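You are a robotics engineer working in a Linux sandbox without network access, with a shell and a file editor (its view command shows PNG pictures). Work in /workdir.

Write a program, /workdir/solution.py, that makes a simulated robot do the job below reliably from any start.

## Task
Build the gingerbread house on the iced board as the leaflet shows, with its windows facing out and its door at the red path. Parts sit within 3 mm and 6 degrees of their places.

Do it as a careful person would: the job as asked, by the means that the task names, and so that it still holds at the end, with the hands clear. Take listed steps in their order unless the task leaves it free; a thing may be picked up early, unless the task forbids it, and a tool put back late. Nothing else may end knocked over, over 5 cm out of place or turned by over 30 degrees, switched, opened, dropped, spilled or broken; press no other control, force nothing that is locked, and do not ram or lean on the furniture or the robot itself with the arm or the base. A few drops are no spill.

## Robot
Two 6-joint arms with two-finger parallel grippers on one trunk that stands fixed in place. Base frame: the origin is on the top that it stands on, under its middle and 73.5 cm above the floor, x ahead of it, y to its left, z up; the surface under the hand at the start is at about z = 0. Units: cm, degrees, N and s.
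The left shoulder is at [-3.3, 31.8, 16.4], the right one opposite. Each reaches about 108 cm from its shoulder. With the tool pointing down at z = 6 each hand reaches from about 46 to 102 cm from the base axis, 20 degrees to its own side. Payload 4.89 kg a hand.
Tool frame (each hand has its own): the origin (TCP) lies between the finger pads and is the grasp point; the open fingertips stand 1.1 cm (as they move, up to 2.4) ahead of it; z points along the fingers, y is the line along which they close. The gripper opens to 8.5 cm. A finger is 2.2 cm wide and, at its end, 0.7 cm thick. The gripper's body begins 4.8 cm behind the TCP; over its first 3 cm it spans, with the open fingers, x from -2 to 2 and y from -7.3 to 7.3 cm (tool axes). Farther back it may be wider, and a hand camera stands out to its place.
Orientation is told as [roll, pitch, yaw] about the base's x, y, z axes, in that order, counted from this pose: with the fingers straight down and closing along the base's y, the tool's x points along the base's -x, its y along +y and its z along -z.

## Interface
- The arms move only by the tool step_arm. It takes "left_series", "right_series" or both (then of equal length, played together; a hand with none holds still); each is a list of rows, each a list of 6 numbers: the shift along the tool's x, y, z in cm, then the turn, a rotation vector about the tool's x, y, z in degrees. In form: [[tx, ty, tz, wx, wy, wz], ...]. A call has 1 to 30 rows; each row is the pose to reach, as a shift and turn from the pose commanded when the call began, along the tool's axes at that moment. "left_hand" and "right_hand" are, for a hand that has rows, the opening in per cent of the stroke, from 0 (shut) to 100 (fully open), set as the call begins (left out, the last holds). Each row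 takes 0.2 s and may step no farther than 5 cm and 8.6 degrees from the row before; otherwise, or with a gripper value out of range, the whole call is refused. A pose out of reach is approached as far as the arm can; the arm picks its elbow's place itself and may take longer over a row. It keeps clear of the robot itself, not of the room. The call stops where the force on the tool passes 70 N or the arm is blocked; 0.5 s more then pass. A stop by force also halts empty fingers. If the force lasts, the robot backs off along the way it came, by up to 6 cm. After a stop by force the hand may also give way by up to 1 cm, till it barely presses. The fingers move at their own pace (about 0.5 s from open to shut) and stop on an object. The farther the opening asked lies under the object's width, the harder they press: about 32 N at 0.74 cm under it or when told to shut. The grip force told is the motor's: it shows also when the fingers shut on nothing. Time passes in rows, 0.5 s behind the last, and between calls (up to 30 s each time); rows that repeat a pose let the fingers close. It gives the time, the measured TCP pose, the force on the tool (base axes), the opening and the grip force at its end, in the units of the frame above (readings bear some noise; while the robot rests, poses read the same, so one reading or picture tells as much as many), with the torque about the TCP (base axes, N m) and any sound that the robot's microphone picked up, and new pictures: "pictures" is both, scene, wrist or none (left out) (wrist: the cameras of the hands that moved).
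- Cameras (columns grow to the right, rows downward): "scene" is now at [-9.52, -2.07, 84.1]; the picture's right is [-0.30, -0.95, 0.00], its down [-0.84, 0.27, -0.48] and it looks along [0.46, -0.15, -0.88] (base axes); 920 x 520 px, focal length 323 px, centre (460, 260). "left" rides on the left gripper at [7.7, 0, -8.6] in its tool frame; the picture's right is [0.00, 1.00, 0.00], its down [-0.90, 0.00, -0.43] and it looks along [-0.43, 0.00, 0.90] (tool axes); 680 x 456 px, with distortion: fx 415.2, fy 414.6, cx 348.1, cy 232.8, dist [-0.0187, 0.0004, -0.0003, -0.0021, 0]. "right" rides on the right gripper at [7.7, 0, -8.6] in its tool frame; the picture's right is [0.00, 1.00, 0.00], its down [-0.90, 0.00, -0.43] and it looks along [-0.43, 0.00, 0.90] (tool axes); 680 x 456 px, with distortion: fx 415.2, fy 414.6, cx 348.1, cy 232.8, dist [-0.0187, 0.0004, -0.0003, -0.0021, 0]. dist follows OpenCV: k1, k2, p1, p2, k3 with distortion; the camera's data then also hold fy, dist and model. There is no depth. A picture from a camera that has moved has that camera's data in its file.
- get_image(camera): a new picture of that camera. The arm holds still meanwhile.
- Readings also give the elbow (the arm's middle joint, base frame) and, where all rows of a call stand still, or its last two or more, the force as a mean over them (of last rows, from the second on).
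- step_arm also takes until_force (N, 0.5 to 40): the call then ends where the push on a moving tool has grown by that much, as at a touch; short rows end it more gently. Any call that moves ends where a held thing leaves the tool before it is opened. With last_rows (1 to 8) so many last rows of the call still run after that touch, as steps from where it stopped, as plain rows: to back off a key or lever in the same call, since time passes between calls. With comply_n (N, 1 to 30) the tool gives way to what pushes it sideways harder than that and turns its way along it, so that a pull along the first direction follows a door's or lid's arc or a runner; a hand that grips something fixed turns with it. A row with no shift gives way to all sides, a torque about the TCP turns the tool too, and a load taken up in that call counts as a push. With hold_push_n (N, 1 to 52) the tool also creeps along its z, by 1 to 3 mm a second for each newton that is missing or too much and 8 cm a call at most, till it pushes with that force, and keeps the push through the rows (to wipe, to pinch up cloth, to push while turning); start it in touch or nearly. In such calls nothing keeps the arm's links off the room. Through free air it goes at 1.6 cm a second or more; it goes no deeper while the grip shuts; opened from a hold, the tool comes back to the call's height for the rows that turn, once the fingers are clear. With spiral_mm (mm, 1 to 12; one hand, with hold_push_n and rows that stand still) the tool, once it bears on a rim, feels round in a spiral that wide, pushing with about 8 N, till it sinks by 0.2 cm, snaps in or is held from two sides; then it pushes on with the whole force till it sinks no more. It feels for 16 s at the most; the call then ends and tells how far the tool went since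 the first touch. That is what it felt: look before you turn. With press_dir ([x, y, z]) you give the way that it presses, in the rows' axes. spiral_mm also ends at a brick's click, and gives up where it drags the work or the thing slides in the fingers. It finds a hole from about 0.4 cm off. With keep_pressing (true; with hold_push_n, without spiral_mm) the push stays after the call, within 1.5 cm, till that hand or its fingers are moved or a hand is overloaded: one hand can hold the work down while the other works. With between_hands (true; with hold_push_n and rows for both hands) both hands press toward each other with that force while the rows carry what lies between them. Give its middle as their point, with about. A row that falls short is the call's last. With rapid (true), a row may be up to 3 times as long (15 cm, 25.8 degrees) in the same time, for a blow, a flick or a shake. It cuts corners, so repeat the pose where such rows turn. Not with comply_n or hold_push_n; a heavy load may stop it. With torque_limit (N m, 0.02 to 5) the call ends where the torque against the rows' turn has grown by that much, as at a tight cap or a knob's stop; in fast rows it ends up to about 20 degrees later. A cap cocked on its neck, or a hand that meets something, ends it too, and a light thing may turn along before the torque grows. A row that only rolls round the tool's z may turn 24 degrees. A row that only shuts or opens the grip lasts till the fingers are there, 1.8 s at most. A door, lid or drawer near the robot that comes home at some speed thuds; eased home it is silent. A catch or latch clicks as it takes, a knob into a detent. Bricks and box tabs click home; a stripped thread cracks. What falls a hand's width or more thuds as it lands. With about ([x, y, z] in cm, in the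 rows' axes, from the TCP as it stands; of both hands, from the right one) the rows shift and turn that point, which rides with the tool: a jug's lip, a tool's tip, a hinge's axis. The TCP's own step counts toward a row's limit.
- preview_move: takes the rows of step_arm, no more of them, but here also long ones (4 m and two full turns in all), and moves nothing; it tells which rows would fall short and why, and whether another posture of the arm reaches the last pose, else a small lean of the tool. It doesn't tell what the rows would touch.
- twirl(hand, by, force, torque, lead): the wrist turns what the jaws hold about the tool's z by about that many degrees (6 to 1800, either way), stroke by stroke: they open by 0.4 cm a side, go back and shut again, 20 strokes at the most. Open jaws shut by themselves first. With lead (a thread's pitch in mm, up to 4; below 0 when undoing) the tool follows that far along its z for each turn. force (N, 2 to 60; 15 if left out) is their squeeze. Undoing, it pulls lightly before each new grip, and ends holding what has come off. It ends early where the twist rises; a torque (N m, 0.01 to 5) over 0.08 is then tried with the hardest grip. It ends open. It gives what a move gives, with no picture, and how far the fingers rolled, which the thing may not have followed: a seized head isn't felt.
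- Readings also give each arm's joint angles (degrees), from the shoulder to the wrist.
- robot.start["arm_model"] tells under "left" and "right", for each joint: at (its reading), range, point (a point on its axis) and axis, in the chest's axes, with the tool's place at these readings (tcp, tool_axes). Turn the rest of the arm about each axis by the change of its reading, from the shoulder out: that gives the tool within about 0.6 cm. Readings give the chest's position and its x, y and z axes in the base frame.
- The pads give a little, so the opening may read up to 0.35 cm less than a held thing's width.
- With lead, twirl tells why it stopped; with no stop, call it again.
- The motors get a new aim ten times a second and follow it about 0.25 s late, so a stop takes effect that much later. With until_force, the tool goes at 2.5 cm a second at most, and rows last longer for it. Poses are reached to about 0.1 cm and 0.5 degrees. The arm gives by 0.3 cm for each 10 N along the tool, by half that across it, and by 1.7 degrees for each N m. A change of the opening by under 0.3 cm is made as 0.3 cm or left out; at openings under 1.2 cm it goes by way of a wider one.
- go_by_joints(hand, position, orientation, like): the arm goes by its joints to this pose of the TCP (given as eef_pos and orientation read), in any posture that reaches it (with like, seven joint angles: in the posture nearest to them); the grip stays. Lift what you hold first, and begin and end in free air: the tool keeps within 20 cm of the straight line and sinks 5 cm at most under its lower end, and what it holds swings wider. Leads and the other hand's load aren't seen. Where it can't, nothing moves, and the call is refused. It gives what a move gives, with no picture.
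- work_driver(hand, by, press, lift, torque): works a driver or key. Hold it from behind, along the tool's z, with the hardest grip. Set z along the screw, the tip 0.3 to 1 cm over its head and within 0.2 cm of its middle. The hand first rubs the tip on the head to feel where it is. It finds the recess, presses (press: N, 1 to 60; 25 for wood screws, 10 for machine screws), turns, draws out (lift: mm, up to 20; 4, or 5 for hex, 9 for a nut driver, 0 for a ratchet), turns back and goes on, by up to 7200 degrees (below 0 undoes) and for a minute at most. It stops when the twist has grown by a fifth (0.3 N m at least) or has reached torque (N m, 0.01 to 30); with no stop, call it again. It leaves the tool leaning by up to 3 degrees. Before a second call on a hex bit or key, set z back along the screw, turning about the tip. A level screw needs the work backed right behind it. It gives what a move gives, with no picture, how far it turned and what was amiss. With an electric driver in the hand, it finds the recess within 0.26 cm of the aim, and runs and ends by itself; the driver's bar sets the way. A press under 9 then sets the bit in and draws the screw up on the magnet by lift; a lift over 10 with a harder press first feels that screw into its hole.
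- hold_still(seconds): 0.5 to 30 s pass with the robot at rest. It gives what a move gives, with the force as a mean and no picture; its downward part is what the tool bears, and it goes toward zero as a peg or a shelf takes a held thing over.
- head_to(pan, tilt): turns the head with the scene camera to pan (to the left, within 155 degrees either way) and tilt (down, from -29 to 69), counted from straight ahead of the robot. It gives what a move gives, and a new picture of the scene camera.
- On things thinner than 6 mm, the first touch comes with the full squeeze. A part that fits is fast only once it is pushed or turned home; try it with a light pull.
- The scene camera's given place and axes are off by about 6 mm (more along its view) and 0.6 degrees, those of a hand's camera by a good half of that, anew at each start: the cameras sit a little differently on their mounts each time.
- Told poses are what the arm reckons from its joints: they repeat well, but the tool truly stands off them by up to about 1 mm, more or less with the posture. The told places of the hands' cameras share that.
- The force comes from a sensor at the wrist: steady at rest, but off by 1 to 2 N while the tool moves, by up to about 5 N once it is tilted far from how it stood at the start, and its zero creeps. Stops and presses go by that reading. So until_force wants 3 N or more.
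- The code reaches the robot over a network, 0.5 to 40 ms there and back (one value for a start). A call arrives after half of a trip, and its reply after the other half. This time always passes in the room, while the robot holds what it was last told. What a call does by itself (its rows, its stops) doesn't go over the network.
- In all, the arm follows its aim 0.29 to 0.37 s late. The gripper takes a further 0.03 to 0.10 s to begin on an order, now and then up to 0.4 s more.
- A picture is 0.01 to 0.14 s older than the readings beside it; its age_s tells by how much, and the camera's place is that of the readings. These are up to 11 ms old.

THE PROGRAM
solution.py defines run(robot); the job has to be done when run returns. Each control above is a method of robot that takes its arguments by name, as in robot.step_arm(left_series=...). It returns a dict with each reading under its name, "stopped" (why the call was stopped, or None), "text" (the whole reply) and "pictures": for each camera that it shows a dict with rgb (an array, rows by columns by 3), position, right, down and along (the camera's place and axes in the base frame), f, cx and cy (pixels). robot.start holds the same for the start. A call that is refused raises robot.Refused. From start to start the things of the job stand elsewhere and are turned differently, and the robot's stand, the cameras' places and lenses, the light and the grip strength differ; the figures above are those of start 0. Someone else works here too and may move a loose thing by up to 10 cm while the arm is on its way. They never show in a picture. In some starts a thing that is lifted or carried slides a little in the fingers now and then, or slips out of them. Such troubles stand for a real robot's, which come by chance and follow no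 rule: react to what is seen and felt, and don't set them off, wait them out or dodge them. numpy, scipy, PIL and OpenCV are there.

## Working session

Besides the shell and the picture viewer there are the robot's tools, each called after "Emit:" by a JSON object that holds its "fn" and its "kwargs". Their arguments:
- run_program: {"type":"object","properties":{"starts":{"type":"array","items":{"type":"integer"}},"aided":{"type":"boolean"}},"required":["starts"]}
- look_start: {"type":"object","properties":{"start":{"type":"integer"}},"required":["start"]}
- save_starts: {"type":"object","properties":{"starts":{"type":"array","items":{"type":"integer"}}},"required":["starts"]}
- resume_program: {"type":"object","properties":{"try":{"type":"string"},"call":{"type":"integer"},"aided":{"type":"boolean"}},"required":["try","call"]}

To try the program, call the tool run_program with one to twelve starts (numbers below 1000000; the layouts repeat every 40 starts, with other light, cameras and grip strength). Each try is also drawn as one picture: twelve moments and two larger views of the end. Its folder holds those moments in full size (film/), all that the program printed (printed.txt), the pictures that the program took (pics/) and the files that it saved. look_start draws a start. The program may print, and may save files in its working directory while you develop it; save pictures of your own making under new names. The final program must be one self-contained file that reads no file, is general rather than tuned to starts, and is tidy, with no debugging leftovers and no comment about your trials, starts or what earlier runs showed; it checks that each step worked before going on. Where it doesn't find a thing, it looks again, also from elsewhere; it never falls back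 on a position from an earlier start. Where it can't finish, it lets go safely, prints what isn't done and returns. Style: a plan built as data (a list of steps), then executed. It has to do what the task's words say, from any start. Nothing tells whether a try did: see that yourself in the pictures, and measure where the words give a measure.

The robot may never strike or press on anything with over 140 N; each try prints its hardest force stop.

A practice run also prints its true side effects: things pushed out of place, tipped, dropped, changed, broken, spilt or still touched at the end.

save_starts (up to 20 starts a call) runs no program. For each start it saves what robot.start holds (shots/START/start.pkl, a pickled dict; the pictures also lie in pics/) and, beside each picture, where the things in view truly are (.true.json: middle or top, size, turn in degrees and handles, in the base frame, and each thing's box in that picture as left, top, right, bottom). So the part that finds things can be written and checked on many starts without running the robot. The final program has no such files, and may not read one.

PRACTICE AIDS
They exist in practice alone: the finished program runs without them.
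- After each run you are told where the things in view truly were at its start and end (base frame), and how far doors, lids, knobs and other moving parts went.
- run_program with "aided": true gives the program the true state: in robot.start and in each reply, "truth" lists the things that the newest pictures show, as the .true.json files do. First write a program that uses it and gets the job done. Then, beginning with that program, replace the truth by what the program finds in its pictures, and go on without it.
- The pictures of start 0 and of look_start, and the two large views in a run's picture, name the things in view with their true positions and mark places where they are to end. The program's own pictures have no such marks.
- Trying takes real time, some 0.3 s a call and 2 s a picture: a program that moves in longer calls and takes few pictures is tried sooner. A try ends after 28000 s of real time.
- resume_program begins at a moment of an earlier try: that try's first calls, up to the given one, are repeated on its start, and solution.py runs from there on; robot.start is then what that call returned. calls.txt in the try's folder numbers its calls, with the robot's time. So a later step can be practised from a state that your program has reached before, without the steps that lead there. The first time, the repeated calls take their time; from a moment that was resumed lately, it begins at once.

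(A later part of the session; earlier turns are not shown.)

```bash
cd /workdir && cat src/f_site.py && cat src/b_kit.py
```

```text
# ------------------------------------------------------------------ the site

@dataclass(eq=False)
class Thing:
    """A thing on the site, or a place for one."""
    shape: Shape
    place: np.ndarray               # its pose, counted from its holder's if it has one
    holder: object = None           # a rack, the board or an arm
    kind: Kind = None
    depth: float = 0.0              # how far it sticks in its holder
    askew: bool = False             # it may lie or lean in any way
    pictures: list = field(default_factory=list)        # that show it where it is
    lost: bool = False              # it is somewhere near its pose
    faint: bool = False             # it is there, though pictures from close by hardly show it
    step: Step = None               # the step that it has fulfilled
    grasp: Grasp = None             # by which it is held

    @property
    def pose(self):
        return self.place if self.holder is None else self.holder.pose @ self.place

    @property
    def middle(self):
        return apply(self.pose, corners(self.shape)).mean(0)

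    @property
    def way_out(self):
        return self.pose[:3, 2] if self.depth else Z

    def touches(self, other):
        points = apply(self.pose, next(surface(self.shape)))
        return any(block_distance(apply(inverse(other.pose @ frame), points), low, high).min() < 0.7
                   for low, high, frame in other.shape.blocks)

    def around(self, reach):
        return Region(pose(self.middle), (-reach, -reach), (reach, reach))

    def at(self, place, holder=None, depth=0.0):
        """A place for this thing."""
        return Thing(self.shape, place, holder, self.kind, depth)

    def go(self, spot):
        self.place, self.holder, self.depth = spot.place, spot.holder, spot.depth
        self.askew, self.pictures, self.lost, self.faint = spot.askew, [], False, False

    def mislay(self):
        self.go(self.at(self.pose))
        self.lost, self.step = True, None

    def put(self, place):
        self.place = place if self.holder is None else inverse(self.holder.pose) @ place

    def offset(self, place):
        """How far its middle lies from where this pose would have it, and by what angle it is turned."""
        angle = apart(self.pose, place)[1]
        if self.shape is LOLLIPOP:
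            angle = np.degrees(np.arccos(min(self.pose[:3, 2] @ place[:3, 2], 1)))
        return np.array([np.linalg.norm(apply(place @ inverse(self.pose), self.middle) - self.middle), angle])


def levelled(place):
    """The lollipop looks alike all round its stick: the same pose, with its x axis level."""
    level = unit(np.cross(Z, place[:3, 2]))
    return pose(place[:3, 3], np.c_[level, np.cross(place[:3, 2], level), place[:3, 2]])


class Site:
    """What is known of the things on the table."""

    def __init__(self):
        self.things, self.bench = [], None
        self.caution = 1.0                  # scales the reserves round things

    def all(self, shape):
        return [thing for thing in self.things if thing.shape is shape]

    def on(self, holder):
        return [thing for thing in self.things if thing.holder is holder]

    def whole(self, thing):
        return loaded(thing.shape, [(part.shape, part.place) for part in self.on(thing)])

    def scene(self, but=None):
        return [(thing.shape.solids, thing.pose) for thing in self.things
                if not thing.lost and (but is None or but not in (thing, thing.holder))]

    def blocks(self, but=None):
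        """The room that the other things take, with a reserve round those whose place is less sure."""
        blocks = []
        for thing in self.things:
            if thing is not but:
                loose = thing.holder is None and thing.kind is not None
                reserve, measure = (0.6, 2.0) if thing.shape is LEAFLET else (2 if thing.lost else 0.2 * loose, 1.0)
                reserve *= self.caution
                blocks += [(low - reserve, high + reserve, thing.pose @ frame, measure)
                           for low, high, frame in thing.shape.blocks]
        return blocks

    def keep_out(self):
        if self.bench is None:
            return [(np.array(low), np.array(high), np.eye(4), 1.0) for low, high in UNSEEN_ROOM]
        boxes = KEEP_OUT if self.all(LEAFLET) else KEEP_OUT + [UNSEEN_LEAFLET]
        return [(np.array(low), np.array(high), self.bench, 1.0) for low, high in boxes]

    def area(self):
        return Region(self.bench, *KIT_AREA)

    def rests(self, shape):
        """The poses, at the origin, in which a thing may stand or lie on the table."""
        if shape is LEAFLET:
            return [turn(Z, heading(self.bench) + yaw) for yaw in (0, -15, 15)]
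        rest = next((step.kind.rest for step in PLAN if step.kind.shape is shape), np.eye(4))
        return [turn(Z, yaw) @ rest for yaw in np.arange(0, shape.period, 20)]

    def missing(self):
        """The shapes still to be found, the large ones first."""
        wanted = [PLATE_RACK, BOARD, LEAFLET, TREE_RACK]
        wanted += [step.kind.shape for step in PLAN if step.kind.rest is not None]
        for thing in self.things:
            if thing.shape in wanted:
                wanted.remove(thing.shape)
        return wanted

    def spot(self, picture, shape, region):
        """The likeliest thing of this shape that is not yet known, and how well the picture bears it out."""
        whole = loaded(shape, [(kind.shape, slot) for kind, slot in SLOTS.get(shape, [])])
        place, mark = identify(picture, whole, self.rests(shape), region, self.scene())
        kind = next((step.kind for step in PLAN if step.kind.shape is shape), None)
        return Thing(shape, place, kind=kind, pictures=[picture]), mark

    def add(self, thing):
        self.things += [thing] + [Thing(kind.shape, slot, thing, kind, SLOT_DEPTH)
                                  for kind, slot in SLOTS.get(thing.shape, [])]

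    def exposed(self):
        """The parts that are set and that no other locks in."""
        done = [thing for thing in self.things if thing.step is not None]
        return [part for part in done if part.step.layer == max(other.step.layer for other in done)]

    def seats(self, step):
        return [Thing(step.kind.shape, seat, self.all(BOARD)[0], step.kind, step.depth) for seat in step.seats]

    def next_seats(self, part):
        return [seat for step in self.undone()[:1] if step.kind is part.kind for seat in self.seats(step)]

    def undone(self):
        return [step for step in PLAN if all(thing.step is not step for thing in self.things)]

    def slots(self, part):
        """The free places in the racks for this part."""
        return [part.at(slot, rack, SLOT_DEPTH) for rack in self.things for kind, slot in SLOTS.get(rack.shape, [])
                if kind is part.kind
                and all(apart(slot, other.place)[0] > 1 for other in self.on(rack) if other is not part)]

    def measure(self, pictures, thing, doubt, slacks, start=None, pivot=None):
        """The thing's pose as the pictures show it near where it should be, and the share of its borders found."""
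        start, best = thing.pose if start is None else start, (None, -1)
        for slack in slacks:
            place, fit = fit_pose(self.whole(thing), pictures, start, doubt, slack, self.scene(thing), pivot)
            best = (place, fit.share) if fit.share > best[1] + 0.05 else best
            if best[1] > 0.65:
                break
        return best

    def seen(self, pictures, holder):
        """Where the pictures show the board or rack, which is known to be about in its place."""
        place, share = self.measure(pictures, holder, (0.15, 0.15, 0.12, 0.15, 0.15, 0.3), (0.3,))
        return place if share > 0.42 else holder.pose

    def aligned(self, picture, holder):
        """The picture, with its camera's place set right by where it shows the board or rack."""
        aligned = copy(picture)
        aligned.camera = holder.pose @ inverse(self.seen([picture], holder)) @ picture.camera
        return aligned

    def sits(self, pictures, part):
        """Whether the pictures show the part where it was left."""
        foot = pose(apply(part.pose, corners(part.shape)[:, 2].min() * Z))
        if part.shape is LOLLIPOP:
            place, share = trace(part.shape, pictures, part.pose, foot, (0, 0, 0.35, 14, 14, 0), self.scene(part))
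        else:
            place, share = self.measure(pictures, part, (0.12, 0.12, 0.3, 4, 4, 2), (0.4, 1.0), pivot=foot)
            each = [self.measure([picture], part, np.repeat([0.03, 0.3], 3), (0.1,), place)[1] for picture in pictures]
            share = min(share, sorted(each)[-2:][0] + 0.1)
        return len(pictures) > 1 and share > 0.55 and (part.offset(place) < TOLERANCE).all()

    def refind(self, picture, thing):
        """Follows a thing that stands or lies on the table to where the picture shows it; tells whether it does."""
        rest = np.eye(4) if thing.kind is None else thing.kind.rest
        level = shift(*thing.pose[:2, 3]) @ turn(Z, heading(thing.pose @ inverse(rest))) @ rest
        tilt = 5 if thing.shape is LOLLIPOP else 0.2
        place, share = self.measure([picture], thing, (0.4, 0.4, 0.06, tilt, tilt, 3), (0.25, 0.6, 1.4), level)
        if share < 0.45:
            place, mark = identify(picture, self.whole(thing), self.rests(thing.shape), thing.around(13),
                                   self.scene(thing))
            if mark < 0.38:
                return thing.faint and share > 0.12
        thing.place = levelled(self.stick([picture], thing, place)[0]) if thing.shape is LOLLIPOP else place
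        return True

    def stick(self, pictures, lollipop, place):
        """Sets the lollipop's pose right by the edges of its stick, which hardly shows by its colour."""
        return trace(LOLLIPOP, pictures, place, place, (0.11, 0.11, 0.11, 18, 18, 0), self.scene(lollipop))

    def seek(self, pictures, part):
        """The likeliest pose of a part that may lie in any way, and from 0 to 1 how well the pictures bear it out."""
        scene = self.scene(part)
        spots = self.slots(part) + [self.seats(step)[0] for step in self.undone() if step.kind is part.kind]
        hints = [part.pose] + [spot.pose for spot in spots if part.offset(spot.pose)[0] < 9]
        found = [vouch(pictures, part.shape, place, scene) for place in hints]
        if max(mark for _, mark in found) < 0.6:
            solid = [(low, high, thing.pose @ frame) for thing in self.things for low, high, frame in thing.shape.blocks
                     if thing is not part and not thing.lost]
            views = [Surprise(picture, scene, self.area()) for picture in pictures]
            found += [vouch(pictures, part.shape, place, scene)
                      for place in guesses(views, part.shape, Clearance(part.middle, solid))]
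        place, mark = max(found, key=lambda pair: pair[1])
        return self.stick(pictures, part, place)[0] if part.shape is LOLLIPOP else place, mark


# ------------------------------------------------------------------- the kit

# Each colour's brightness, redness and blueness: logarithms, counted from the table's.
COLOURS = {
    "table": (-0.15, 0, 0), "white": (0.2, 0.15, -0.135), "dark": (-0.95, 0.07, -0.05),
    "brown": (-0.7, 0.55, -0.51), "wood": (-0.2, 0.31, -0.36), "pink": (-0.25, 0.52, 0.04),
    "red": (-1.15, 0.85, -0.08), "green": (-0.45, -0.38, -0.66), "orange": (-0.15, 0.65, -1.0),
    "yellow": (-0.35, 0.38, -0.95),
}
COLOUR = {name: index for index, name in enumerate(COLOURS)}

UPRIGHT = turn(X, 90)               # stands an outline on its foot, its face toward -y
SLOPE = 40.0                        # of the roof
APEX = 5.0 + 5.4 * np.tan(np.radians(SLOPE))
FLOOR = 1.4                         # height of the grooves' floor
TAB = 4.08                          # from a gable's apex to the middle of its tabs
KNOB = -0.31                        # from a roof's middle to its holes and knob, toward the eave
STICK = 4.3                         # from the lollipop's middle to its tip


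@dataclass(eq=False)
class Shape:
    """What a thing looks like, and the room that it takes."""
    solids: list
    key: str                        # the colours to seek it by
    spot: tuple                     # the middle of those colours
    area: tuple                     # the least and most of them that a view from above shows
    blocks: list                    # (low corner, high corner, frame) of boxes that hold it
    period: float = 360             # it looks the same after this turn about z


def block(half_x, half_y, low, high, x=0.0, y=0.0, frame=np.eye(4)):
    return np.array([x - half_x, y - half_y, low]), np.array([x + half_x, y + half_y, high]), frame


def plate(colour, loops, half=0.3, sharp=True):
    return Prism(colour, loops, -half, half, UPRIGHT, sharp)


def icing(colour, outline, height=0.04):
    """A picture on the face of an upright plate."""
    return Prism(colour, [outline], 0.3, 0.3 + height, UPRIGHT, sharp=False)


def window(half, x, z):
    return [icing("white", rectangle(half, half, x, z), 0.06),
            icing("yellow", rectangle(half - 0.17, half - 0.17, x, z), 0.07)]


def ribbon(points, half):
    points = np.asarray(points, float)
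    along = unit(np.gradient(points, axis=0))
    return np.vstack([points + along[:, ::-1] * [half, -half], (points - along[:, ::-1] * [half, -half])[::-1]])


def slope_frame(side):
    """On a gable's slope at its tab: x down the slope, z out of it."""
    return turn(Z, 90 - 90 * side) @ shift(z=APEX) @ turn(Y, SLOPE) @ shift(x=TAB)


def wall_shape():
    outline = mirrored([(5.8, 0), (5.8, 6), (4.5, 6), (4.35, 5.7), (4.35, 2.77), (3.65, 2.77),
                        (3.65, 5.7), (3.5, 6)])
    solids = [plate("brown", [outline]), icing("white", rectangle(3.25, 0.15, 0, 1.3), 0.1),
              *window(0.97, -1.7, 3.25), *window(0.97, 1.7, 3.25)]
    return Shape(solids, "brown", (0, 0, 3), (5, 150), [block(5.8, 0.3, 0, 6)])


def gable_shape(height, front):
    tab = apply(slope_frame(1), [(0.6, 0, 0), (0.6, 0, 0.75), (0.37, 0, 1), (-0.37, 0, 1),
                                 (-0.6, 0, 0.75), (-0.6, 0, 0)])[:, ::2]
    outline = mirrored([(3.1, 0), (3.25, 0.35), (3.25, 2.8), (3.95, 2.8), (3.95, 0.35), (4.1, 0), (5.4, 0),
                        (5.4, 5), *map(tuple, tab), (0.3, APEX - 0.25), (0.3, height - 0.2), (0.15, height)])
    trim = icing("white", ribbon([(-4.1, 5), (0, 8.5), (4.1, 5)], 0.2), 0.1)
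    blocks = [block(5.4, 0.3, 0, 5), block(0.3, 0.3, 5, height)]
    for side in (1, -1):
        blocks += [block(3.5, 0.3, -4, 0, -0.55, frame=slope_frame(side)),
                   block(0.6, 0.3, 0, 1, frame=slope_frame(side))]
    return Shape([plate("brown", [outline]), trim, *front], "brown", (0, 0, 4), (5, 200), blocks)


def roof_shape():
    holes = [rectangle(0.68, 0.41, KNOB, y) for y in (-4, 4)]
    along = np.linspace(-5.45, 5.45, 25)
    wave = 0.7 * np.abs(np.sin(along * np.pi / 1.817))
    solids = [Prism("brown", [rectangle(3.4, 5.78), *holes], 0, 0.6),
              Prism("green", [ellipse(0.78, 0.78, KNOB, corners=10)], 0.6, 1.6, sharp=False),
              Ball("green", 0.74, (KNOB, 0, 1.5), sharp=False)]
    solids += [Prism("white", [ribbon(np.c_[x + wave, along], 0.09)], 0.6, 0.74, sharp=False)
               for x in (-2.66, 0.94, 2.34)]
    blocks = [block(3.4, 5.8, 0, 0.6), block(0.8, 0.8, 0.6, 2.2, KNOB)]
    return Shape(solids, "green", (KNOB, 0, 1.5), (0.8, 9), blocks)


def wafer_shape():
    solids = [Prism("pink", [rectangle(1.1, 5.6), rectangle(0.4, 0.4, 0, 4), rectangle(0.4, 0.4, 0, -4)], 0, 1.5)]
    solids += [Ball("white", 0.22, (0, 0.8 * i, 1.5), sharp=False) for i in range(-3, 4)]
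    return Shape(solids, "pink", (0, 0, 1), (6, 70), [block(1.1, 5.6, 0, 1.5)], 180)


def chimney_shape():
    solids = [Prism("red", [rectangle(1, 1)], 0, 2.6), Prism("white", [rounded(1.06, 1.06, 0.2, 2)], 2.6, 2.95)]
    return Shape(solids, "red pink", (0, 0, 1.2), (0.4, 16), [block(1, 1, 0, 3)], 90)


def tree_shape():
    crown = [(2.1, 1.35), (1.05, 3.15), (1.65, 3.15), (0.62, 4.8), (1.2, 4.8), (0, 6.6)]
    solids = [plate("brown", [mirrored([(0.8, 0), (0.8, 1.35), *crown])], 0.31)]
    solids += [Prism("green", [mirrored(crown)], face - 0.001, face + 0.001, UPRIGHT, sharp=False)
               for face in (-0.31, 0.31)]
    blocks = [block(2.1, 0.3, 1.35, 3.5), block(1.3, 0.3, 0, 6.6)]
    return Shape(solids, "green", (0, 0, 3.3), (1, 25), blocks, 180)


def lollipop_shape():
    solids = [Ball("orange", 1.15), Prism("white", [ellipse(1.15, 1.15)], -0.15, 0.19),
              Prism("white", [ellipse(0.22, 0.22, corners=10)], -STICK, -1)]
    return Shape(solids, "orange", (0, 0, 0), (0.8, 12), [block(0.9, 0.9, -1, 1), block(0.25, 0.25, -STICK, -1)])


def board_shape():
    half = 0.4
    quarter = [(3.6 - half, 4 + half), (3.6 - half, 5.875), (3.6 + half, 5.875), (3.6 + half, 4 + half),
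               (5.53, 4 + half), (5.53, 4 - half), (3.6 + half, 4 - half)]
    grooves = mirrored(quarter + [(x, -y) for x, y in reversed(quarter)])
    loops = [rounded(11.8, 8.3, 2), grooves, rectangle(3.6 - half, 4 - half), rectangle(0.885, half, -9, -4.5),
             rectangle(0.885, half, 9, 3), ellipse(0.29, 0.29, 8.5, -5.8, 8)]
    solids = [Prism("dark", [rectangle(12.5, 9)], 0, FLOOR, sharp=False), Prism("white", loops, 2.02, 2.08),
              Prism(None, loops, FLOOR, 2.02, sharp=False)]       # the icing's sides may be light or in shade
    solids += [Prism("red", [ellipse(0.81, 0.455, x, y)], 2.08, 2.14)
               for x, y in ((0, -5.2), (-0.3, -6.4), (0.2, -7.6))]
    return Shape(solids, "white", (0, 0, 2), (100, np.inf), [block(12.5, 9, 0, 2.1)])


def leaflet_shape():
    """A tent of card, open at its ends."""
    lean, back = shift(y=-9.65) @ turn(X, -27), shift(y=9.65) @ turn(X, 12.4)
    solids = [Prism("white", [rectangle(21, 0.15, 0, 0.15)], 0, 29.7, lean)]
    blocks = [block(21, 0.3, 0, 29.7, y=0.3, frame=lean), block(21, 0.5, 0, 27, frame=back), block(21, 9.65, 0, 0.4),
              block(17, 4, 0, 18, y=3.65), block(17, 7, 0, 9, y=2.65)]
    return Shape(solids, "white", tuple(apply(lean, (0, 0, 4))), (150, np.inf), blocks)


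def rack_shape(outline, holes, key, spot, area):
    solids = [Prism("wood", [outline, *holes], 0.4, 1.6), Prism("wood", [outline], 0, 0.4)]
    return Shape(solids, key, spot, area, [block(*outline.max(0), 0, 1.6)])


def loaded(holder, contents):
    """The shape of a rack or the board with parts, given as (shape, pose), on it."""
    whole = replace(holder, solids=list(holder.solids), blocks=list(holder.blocks))
    for shape, place in contents:
        whole.blocks += [(low, high, place @ frame) for low, high, frame in shape.blocks]
        for solid in shape.solids:
            whole.solids.append(copy(solid))
            whole.solids[-1].frame = place @ solid.frame
    return whole


WALL, ROOF, WAFER, CHIMNEY = wall_shape(), roof_shape(), wafer_shape(), chimney_shape()
TREE, LOLLIPOP, BOARD, LEAFLET = tree_shape(), lollipop_shape(), board_shape(), leaflet_shape()
SMALL = TREE, LOLLIPOP              # the fingers hide most of these
ARCH = mirrored([(1, 0), (1, 0.68), (0.85, 0.85), (0.5, 0.97), (0, 1)])
DOOR_GABLE = gable_shape(11.0, [icing("white", ARCH * [1.42, 3.9] + [0, 0.85], 0.06),
                                icing("red", ARCH * [1.22, 3.72] + [0, 0.85], 0.07),
                                icing("white", ellipse(0.6, 0.6, 0, 6.3, 8), 0.06)])
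WINDOW_GABLE = gable_shape(12.3, window(1.5, 0, 4.15))
PLATE_RACK = rack_shape(rounded(6.6, 10.5, 0.5, 2), [rectangle(6, 0.4, 0, y) for y in (-9, -3, 3, 9)],
                        "brown wood", (0, 0, 2), (15, np.inf))
TREE_RACK = rack_shape(rounded(9, 1.5, 0.5, 2), [rectangle(0.9, 0.37, x) for x in (0, -6.8)],
                       "green", (0, 0, 3.7), (1, 25))


def finger_solids(width):
    """The fingers as the hand's camera sees them, drawn a little large."""
    tip, pad = fingertip(width) + 0.25, width / 2
    outline = np.array([(pad - 0.05, tip), (pad + 1, tip), (pad + 1.7, tip - 0.6), (pad + 1.7, tip - 4),
                        (pad + 3.8, tip - 4.2), (8, -8), (pad - 0.05, -8)])
    knuckle = np.array([(pad + 0.1, tip - 4), (pad + 3.8, tip - 4.2), (8, -8), (0, -8), (0, -5),
                        (min(pad, 1.5), -5)])
    sideways = pose(axes=np.c_[Y, Z, X])
    return [Prism(None, [loop * [side, 1]], -half, half, sideways)
            for side in (1, -1) for loop, half in ((outline, 1.3), (knuckle, 2.0))]


def fingertip(width):
    """How far the fingertips stand ahead of the TCP at this opening."""
    return np.interp(width, [0, 2.1, 4.2, 6.4, 8.5], [2.45, 2.45, 2.25, 1.85, 1.15])
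```

```bash
cd /workdir && sed -n 230,540p src/c_vision.py
```

```text
    rows, middle = np.arange(len(best)), best + 8
    window = read(picture.rgb)[rows[:, None], middle[:, None] + np.arange(-8, 9)]
    contrast = window[:, 12:15].mean(1) - window[:, 2:5].mean(1)
    slope = uniform_filter1d(((window[:, 2:] - window[:, :-2]) * contrast[:, None]).sum(2), 3, axis=1)
    peak = 3 + slope[:, 3:-3].argmax(1)
    left, top, right = (slope[rows, peak + i] for i in (-1, 0, 1))
    fine = np.clip(0.5 * (left - right) / np.minimum(left - 2 * top + right, -1e-6), -1, 1)
    return steps[middle] + 0.5 * (peak - 7 + fine), rise[rows, best] > 0.3


@dataclass
class Fit:
    values: np.ndarray
    doubt: np.ndarray               # the values' standard deviations
    share: float                    # of the expected borders, how many lie where they should
    count: int


def fit_views(shape, pictures, layout, doubt, slack, others=()):
    """Fits values, expected near zero within their doubts, so that the shape's borders match the pictures.

    layout(values) gives for each picture the thing's pose and the camera's; slack is how many cm
    the borders may be off at first.
    """
    doubt = np.maximum(np.asarray(doubt, float), 1e-4)
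    values, share, count = np.zeros(len(doubt)), 0.0, 0
    stiffness = np.diag(doubt ** -2)
    place, camera = layout(values)[0]
    reach = slack * pictures[0].lens[0, 0] / np.linalg.norm(apply(place, shape.spot) - camera[:3, 3])
    for reach in [round(reach / 1.8 ** i) for i in range(6) if reach / 1.8 ** i > 3.5] + [3, 2]:
        marks, count = [], 0
        for picture, (place, camera) in zip(pictures, layout(values)):
            picture = copy(picture)
            picture.camera = camera
            points, pixels, normals, before, after = borders(picture, shape, place, others)
            offsets, shown = find_borders(picture, pixels, normals, before, after, reach)
            marks.append((points[shown], (pixels + offsets[:, None] * normals)[shown], normals[shown]))
            count += len(points)

        def misses(trial):
            return np.concatenate([((picture.pixels(apply(place, points), camera) - goals) * normals).sum(1)
                                   for picture, (place, camera), (points, goals, normals)
                                   in zip(pictures, layout(trial), marks)])

        miss = misses(values)
        slopes = np.array([(misses(values + nudge) - miss) / 1e-3 for nudge in 1e-3 * np.eye(len(values))]).T
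        for tolerance in np.array([0.6, 0.4, 0.25, 0.25]) * reach:
            weights = 1 / (1 + (miss / tolerance) ** 2) ** 2 / (0.5 * reach) ** 2
            stiffness = slopes.T @ (slopes * weights[:, None]) + np.diag(doubt ** -2)
            values = values - np.linalg.solve(stiffness, slopes.T @ (weights * miss) + values / doubt ** 2)
            miss = misses(values)
        share = (np.abs(miss) < 1.2).sum() / max(count, 12)
    return Fit(values, np.sqrt(np.diag(np.linalg.inv(stiffness))), share, count)


def fit_pose(shape, pictures, place, doubt, slack, others=(), axes=None):
    """Refines a pose. The doubts are those of a shift and turn in the given frame, else on the table."""
    axes = pose(place[:3, 3]) if axes is None else axes
    rest = inverse(axes) @ place
    fit = fit_views(shape, pictures, lambda row: [(axes @ from_row(row) @ rest, each.camera) for each in pictures],
                    doubt, slack, others)
    return axes @ from_row(fit.values) @ rest, fit


def identify(picture, shape, rests, region, others=()):
    """The likeliest pose of the shape in the region, and from 0 to 1 how well the picture bears it out."""
    best, tried = (None, 0.0), []
    for mark, place in search(picture, shape, rests, region, others):
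        if len(tried) < 4 and mark > 0.3 and all((np.array(apart(place, old)) > (1.5, 20)).any() for old in tried):
            tried.append(place)
            best = max(best, judge(picture, shape, place, others), key=lambda pair: pair[1])
    return best


def judge(picture, shape, place, others):
    """Refines the pose of a thing on the table, and tells from 0 to 1 how well the picture bears it out."""
    slack = 0.02 * np.linalg.norm(place[:3, 3] - picture.camera[:3, 3])
    place, fit = fit_pose(shape, [picture], place, (1, 1, 0.3 * slack, 0.4, 0.4, 5), slack, others)
    mark = fit.share * agreement(picture, *template(picture, shape, place, others, 2500))[0]
    return place, mark * in_view(picture, shape, place, others) * min(1, 0.5 / fit.doubt[:2].max())


def in_view(picture, shape, place, others):
    """1 where at least half of the thing's lower outline lies in plain view, else less."""
    points = apply(place, corners(shape))
    points = points[points[:, 2] < 8]
    pixels = picture.pixels(points)
    clear = picture.cast(pixels, list(others))[0] > np.linalg.norm(points - picture.camera[:3, 3], axis=1) - 1
    return min(1.0, 2 * np.mean(picture.holds(pixels) & clear))


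def path_shown(pictures, place):
    """How much red the pictures show where a board in this pose has its path."""
    spots = Region(place, (-1.5, -8.5), (1.5, -4.5)).grid(0.25, 2.1)
    return sum(agreement(picture, spots, np.full(len(spots), COLOUR["red"]))[0] for picture in pictures)


def fit_held(shape, pictures, place, pinch, grip, others):
    """A held part's pose after any slide between the pads, and the share of its borders that bear that out."""
    doubt = np.maximum(grip.play * [0.3, 0, 0.4, 3, 5, 3], 0.06)
    rest, thinned = inverse(pinch) @ place, 0.07 / grip.width          # the pads make it look thinner

    def fit_from(start):
        def layout(row):
            squeezed = from_row(start + row[:6]) @ np.diag([1, 1 - thinned + row[6], 1, 1])
            return [(pinch @ squeezed @ rest, each.camera) for each in pictures]

        fit = fit_views(shape, pictures, layout, [*doubt, 0.02 + 0.5 * thinned], 0.6, others)
        return pinch @ from_row((start + fit.values[:6]) * grip.play) @ rest, fit.share

    best = fit_from(np.zeros(6))
    farthest = max(2.9, -apply(rest, corners(shape))[:, 2].min())
    slides = [(z, 0) for z in np.arange(0.7, farthest, 0.7)] + [(0.3, 9), (0.3, -9), (-0.6, 0)]
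    for z, pitch in slides if best[1] < 0.75 else ():
        slid, share = fit_from(np.array([0, 0, z, 0, pitch, 0]))
        best = (slid, share) if share > best[1] + 0.05 else best
    return best


def crests(picture):
    """For each pixel, how much it lies on the crest of an edge, by the edge's normal: the terms xx, 2 xy and yy."""
    smooth = cv2.GaussianBlur(picture.rgb, (0, 0), 0.7)
    across, down = (cv2.Sobel(smooth, -1, *order, scale=1 / 8) for order in ((1, 0), (0, 1)))
    terms = np.dstack([(across ** 2).sum(2), 2 * (across * down).sum(2), (down ** 2).sum(2)])
    return terms / np.maximum(cv2.dilate(terms[..., 0] + terms[..., 2], np.ones((5, 5))), 16)[..., None]


def trace(shape, pictures, place, pivot, reach, others, lead=0.0):
    """Follows a small part by trying its edges, whatever their colours, at every shift and turn within reach.

    The reach is a row about the pivot, counted from the lead along the pivot's z. Gives the best pose, and
    from 0 to 1 how well the pictures bear it out.
    """
    rest, images, steps = inverse(pivot) @ place, [crests(each) for each in pictures], np.repeat([0.1, 1.7], 3)
    expected = max(20, sum(len(borders(each, shape, place, others, True)[0]) for each in pictures))

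    def rate(middle, counts, scale, blur):
        rows = middle + scale * steps * list(product(*(range(-count, count + 1) for count in counts)))
        axes = Rotation.from_rotvec(rows[:, 3:], degrees=True).as_matrix().transpose(0, 2, 1)
        hits = [np.zeros((len(rows), 0))]
        for picture, image in zip(pictures, images):
            points, _, normals, _, _ = borders(picture, shape, pivot @ from_row(middle) @ rest, others, True)
            if len(points):
                pixels = picture.pixels(apply(pivot, apply(rest, points) @ axes + rows[:, None, :3]))
                terms = cv2.remap(cv2.GaussianBlur(image, (0, 0), blur), np.float32(pixels), None, cv2.INTER_LINEAR)
                hits.append((terms * normals[:, [0, 0, 1]] * normals[:, [0, 1, 1]]).sum(2))
        shares = np.hstack(hits).sum(1) / max(np.hstack(hits).shape[1], 0.8 * expected)
        return rows, expected * shares - np.minimum((rows / steps) ** 2, 2).sum(1), shares

    def refine(row):
        for count, scale, blur in ((3, 0.4, 1.0), (2, 0.15, 0.6)):
            rows, marks, shares = rate(row, count * (np.array(reach) > 0), scale, blur)
            row = rows[marks.argmax()]
        return marks.max(), pivot @ from_row(row) @ rest, min(1.0, 1.5 * shares[marks.argmax()])

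    rows, marks, _ = rate(np.r_[lead * Z, 0, 0, 0], (reach / steps).astype(int), 1, 1.5)
    found = [refine(np.zeros(6))]
    for _ in range(6):
        found.append(refine(rows[marks.argmax()]))
        marks[(np.abs(rows - rows[marks.argmax()]) < 2.5 * steps).all(1)] = -np.inf
    return max(found, key=lambda each: each[0])[1:]


def insight(picture, shape, place, pinch, others):
    """How much this view would tell about each way in which a held part can slide between the pads, as a matrix."""
    points, pixels, normals, _, _ = borders(picture, shape, place, others, shape in SMALL)
    reach = np.linalg.norm(apply(inverse(pinch) @ place, corners(shape)), axis=1).max()
    slides = [pinch @ slide @ inverse(pinch) @ place for slide in (shift(x=0.3), shift(z=0.3), turn(Y, 20 / reach))]
    slopes = np.array([((picture.pixels(apply(slid, points)) - pixels) * normals).sum(1) for slid in slides])
    return slopes @ slopes.T / (4 + 0.15 * len(points))


# ------------------------------------------------------ parts that have fallen

def surface(shape, count=220):
    """Points over the shape, their colours, and their outward directions, each as long as its area."""
    low, high = corners(shape).min(0), corners(shape).max(0)
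    size, found = high - low, []
    cells = np.ceil(size / np.sqrt(2 * size @ np.roll(size, 1) / count))
    for axis, sign in product(range(3), (1, -1)):
        counts, outward = np.where(np.arange(3) == axis, 1, cells), sign * np.eye(3)[axis]
        eye = (low + high) / 2 + 500 * outward
        rays = unit(low + size * list(product(*((np.arange(n) + 0.5) / n for n in counts))) - eye)
        depth, colour, owner = cast_rays(eye, rays, [(shape.solids, np.eye(4))])
        area = np.prod(size / counts) / size[axis]
        found += [(eye + ray * way, tone, area * outward)
                  for ray, way, tone in zip(rays[owner == 0], depth[owner == 0], colour[owner == 0])]
    return map(np.array, zip(*found))


def block_distance(points, low, high):
    """How far points lie outside a box; below 0 inside it."""
    out = np.maximum(low - points, points - high)
    return np.sqrt((np.maximum(out, 0) ** 2).sum(-1)) + np.minimum(out.max(-1), 0)


class Clearance:
    """How far places round a spot lie from the table and the known things."""
    STEP = 0.3

    def __init__(self, spot, blocks):
        self.low = np.r_[spot[:2] - 21, -1.5]
        self.size = np.array([140, 140, 70])
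        grid = self.low + (np.stack(np.indices(self.size, np.float32), -1) + 0.5) * self.STEP
        self.values = np.minimum(grid[..., 2], 3)
        for low, high, frame in blocks:
            cells = (apply(frame, list(product(*zip(low - 3, high + 3)))) - self.low) / self.STEP
            near = tuple(map(slice, *np.clip([cells.min(0), cells.max(0)], 0, self.size).astype(int)))
            distance = block_distance(apply(inverse(frame), grid[near]), low, high)
            self.values[near] = np.minimum(self.values[near], distance)

    def at(self, points):
        cells = np.clip((points - self.low) / self.STEP, 0, self.size - 1).astype(int)
        return self.values[cells[..., 0], cells[..., 1], cells[..., 2]]


class Surprise:
    """What a picture shows, on a coarse grid, that the known things and the bare table do not explain."""
    STEP = 3

    def __init__(self, picture, scene, region):
        grid = np.stack(np.meshgrid(*(np.arange(1, size - 1, self.STEP) for size in picture.size)), -1)
        self.picture, self.pixels, self.shape = picture, grid.reshape(-1, 2), grid.shape[:2]
        self.depth, colour, owner = picture.cast(self.pixels, scene)
        printed = np.isin(owner, [index for index, (solids, _) in enumerate(scene) if solids is LEAFLET.solids])
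        unknown = (colour < 0) | printed | (owner < 0) & ~region.holds(picture.on_level(self.pixels, 0))
        expected = (colour[:, None] == np.arange(len(COLOURS))) | unknown[:, None]
        expected = cv2.dilate(expected.reshape(*self.shape, -1).astype(np.uint8), np.ones((3, 3)))
        chances = picture.chances()[grid[..., 1], grid[..., 0]].astype(np.float32)
        explained = np.minimum((chances * expected).sum(2, keepdims=True), 1)
        self.gain = np.log((chances + 0.15) / (explained + 0.15)).reshape(len(self.pixels), -1) * ~unknown[:, None]

    def patches(self, shape):
        """The pixels of unexplained patches that have one of the shape's strong colours."""
        colours = list({COLOUR[solid.colour] for solid in shape.solids} - {COLOUR["white"]})
        mask = (self.gain[:, colours].max(1) > 0.7).reshape(self.shape).astype(np.uint8)
        return self.pixels[cv2.morphologyEx(mask, cv2.MORPH_OPEN, np.ones((2, 2))).ravel() > 0]

    def worth(self, points, colours, facing):
        """For each set of surface points, how much of the picture they explain, less what they contradict."""
        sight = self.picture.camera[:3, 3] - points
        distance = np.linalg.norm(sight, axis=2)
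        cells = (self.picture.pixels(points) // self.STEP).clip(-1, 1e4).astype(int)
        inside = ((cells >= 0) & (cells < self.shape[::-1])).all(2)
        index = np.where(inside, cells[..., 1] * self.shape[1] + cells[..., 0], 0)
        area = np.maximum((facing * sight).sum(2), 0) / distance
        return (area * inside * (distance < self.depth[index] + 0.3) * self.gain[index, colours]).sum(1)


def guesses(views, shape, clearance):
    """Poses of a part, resting in any way, that explain much of what is unexplained: bred from random ones."""
    points, colours, facing = surface(shape)
    middle, areas, chance = points.mean(0), np.linalg.norm(facing, axis=1), np.random.default_rng(0)

    def worth(places, turned):
        axes = turned.as_matrix().transpose(0, 2, 1)
        spots = (points - middle) @ axes + places[:, None]
        gaps = clearance.at(spots)
        unsound = 4 * np.clip(-gaps / 0.3, 0, 2) @ areas + 0.1 * areas.sum() * np.maximum(gaps.min(1) - 0.2, 0)
        return sum(view.worth(spots, colours, facing @ axes) for view in views) - unsound

    patches = [(view.picture, view.patches(shape)) for view in views]
    places = [picture.on_level(chance.choice(pixels, 3000), chance.exponential(4, (3000, 1)))
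              for picture, pixels in patches if len(pixels) > 4]
    if not places:
        return []
    places = np.vstack(places) + chance.normal(size=(3000 * len(places), 3)) * np.sqrt(areas.sum()) / 12
    turned = Rotation.from_quat(chance.normal(size=(len(places), 4)))
    marks = np.concatenate([worth(places[i:i + 1500], turned[i:i + 1500]) for i in range(0, len(places), 1500)])
    for keep, stride in zip(np.geomspace(300, 12, 30).astype(int), np.geomspace(1, 0.06, 30)):
        parents = np.repeat(np.argsort(-marks)[:keep], 10)
        steps = chance.normal(size=(len(parents), 6)) * stride * (np.arange(len(parents)) % 10 > 0)[:, None]
        places = places[parents] + steps[:, :3] * np.sqrt(areas.sum()) / 12
        turned = Rotation.from_rotvec(20 * steps[:, 3:], degrees=True) * turned[parents]
        marks = worth(places, turned)
        best = marks.reshape(keep, 10).argmax(1) + 10 * np.arange(keep)
        places, turned, marks = places[best], turned[best], marks[best]
    found = []
    for best, flip in product(np.argsort(-marks), [np.eye(4)] + [turn(axis, 180) for axis in (X, Y, Z)]):
        place = pose(places[best], turned[best].as_matrix()) @ flip @ pose(-middle)
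        found += [place] * all((np.array(apart(place, old)) > (0.7, 10)).any() for old in found)
    return found[:16]


def flips(shape):
    """The half turns that leave the outline of the shape's main solid about as it is."""
    body = shape.solids[0]
    middle = pose(apply(body.frame, body.middle))
    return [middle @ turn(axis, 180) @ inverse(middle) for axis in ((Z,) if body.frame is UPRIGHT else (X, Y, Z))]


def preference(pictures, shape, place, rival, scene):
    """Above 0 where the pixels that would tell two poses apart speak for the rival."""
    total = 0.0
    for picture in pictures:
        outline = picture.pixels(np.vstack([apply(each, corners(shape)) for each in (place, rival)]))
        low, high = np.clip([outline.min(0), outline.max(0)], 0, picture.size - 1).astype(int)
        pixels = np.mgrid[low[0]:high[0]:2, low[1]:high[1]:2].reshape(2, -1).T
        colours = np.array([picture.cast(pixels, [(shape.solids, each), *scene])[1] for each in (place, rival)])
        chances = picture.chances()[pixels[:, 1], pixels[:, 0], colours].astype(float)
        total += np.diff(np.log(chances + 0.1), axis=0)[0, colours.min(0) >= 0].sum()
    return total


def vouch(pictures, shape, place, scene):
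    """Refines a pose in all six ways, and tells from 0 to 1 how well the pictures bear it out."""
    middle = pose(apply(place, corners(shape)).mean(0))
    place, fit = fit_pose(shape, pictures, place, (0.5, 0.5, 0.5, 6, 6, 6), 0.9, scene, middle)
    marks = [agreement(picture, *template(picture, shape, place, scene, 2500))[0] for picture in pictures]
    return place, fit.share * np.mean(sorted(marks)[-2:]) * min(1, 0.15 / fit.doubt[:3].max())
```

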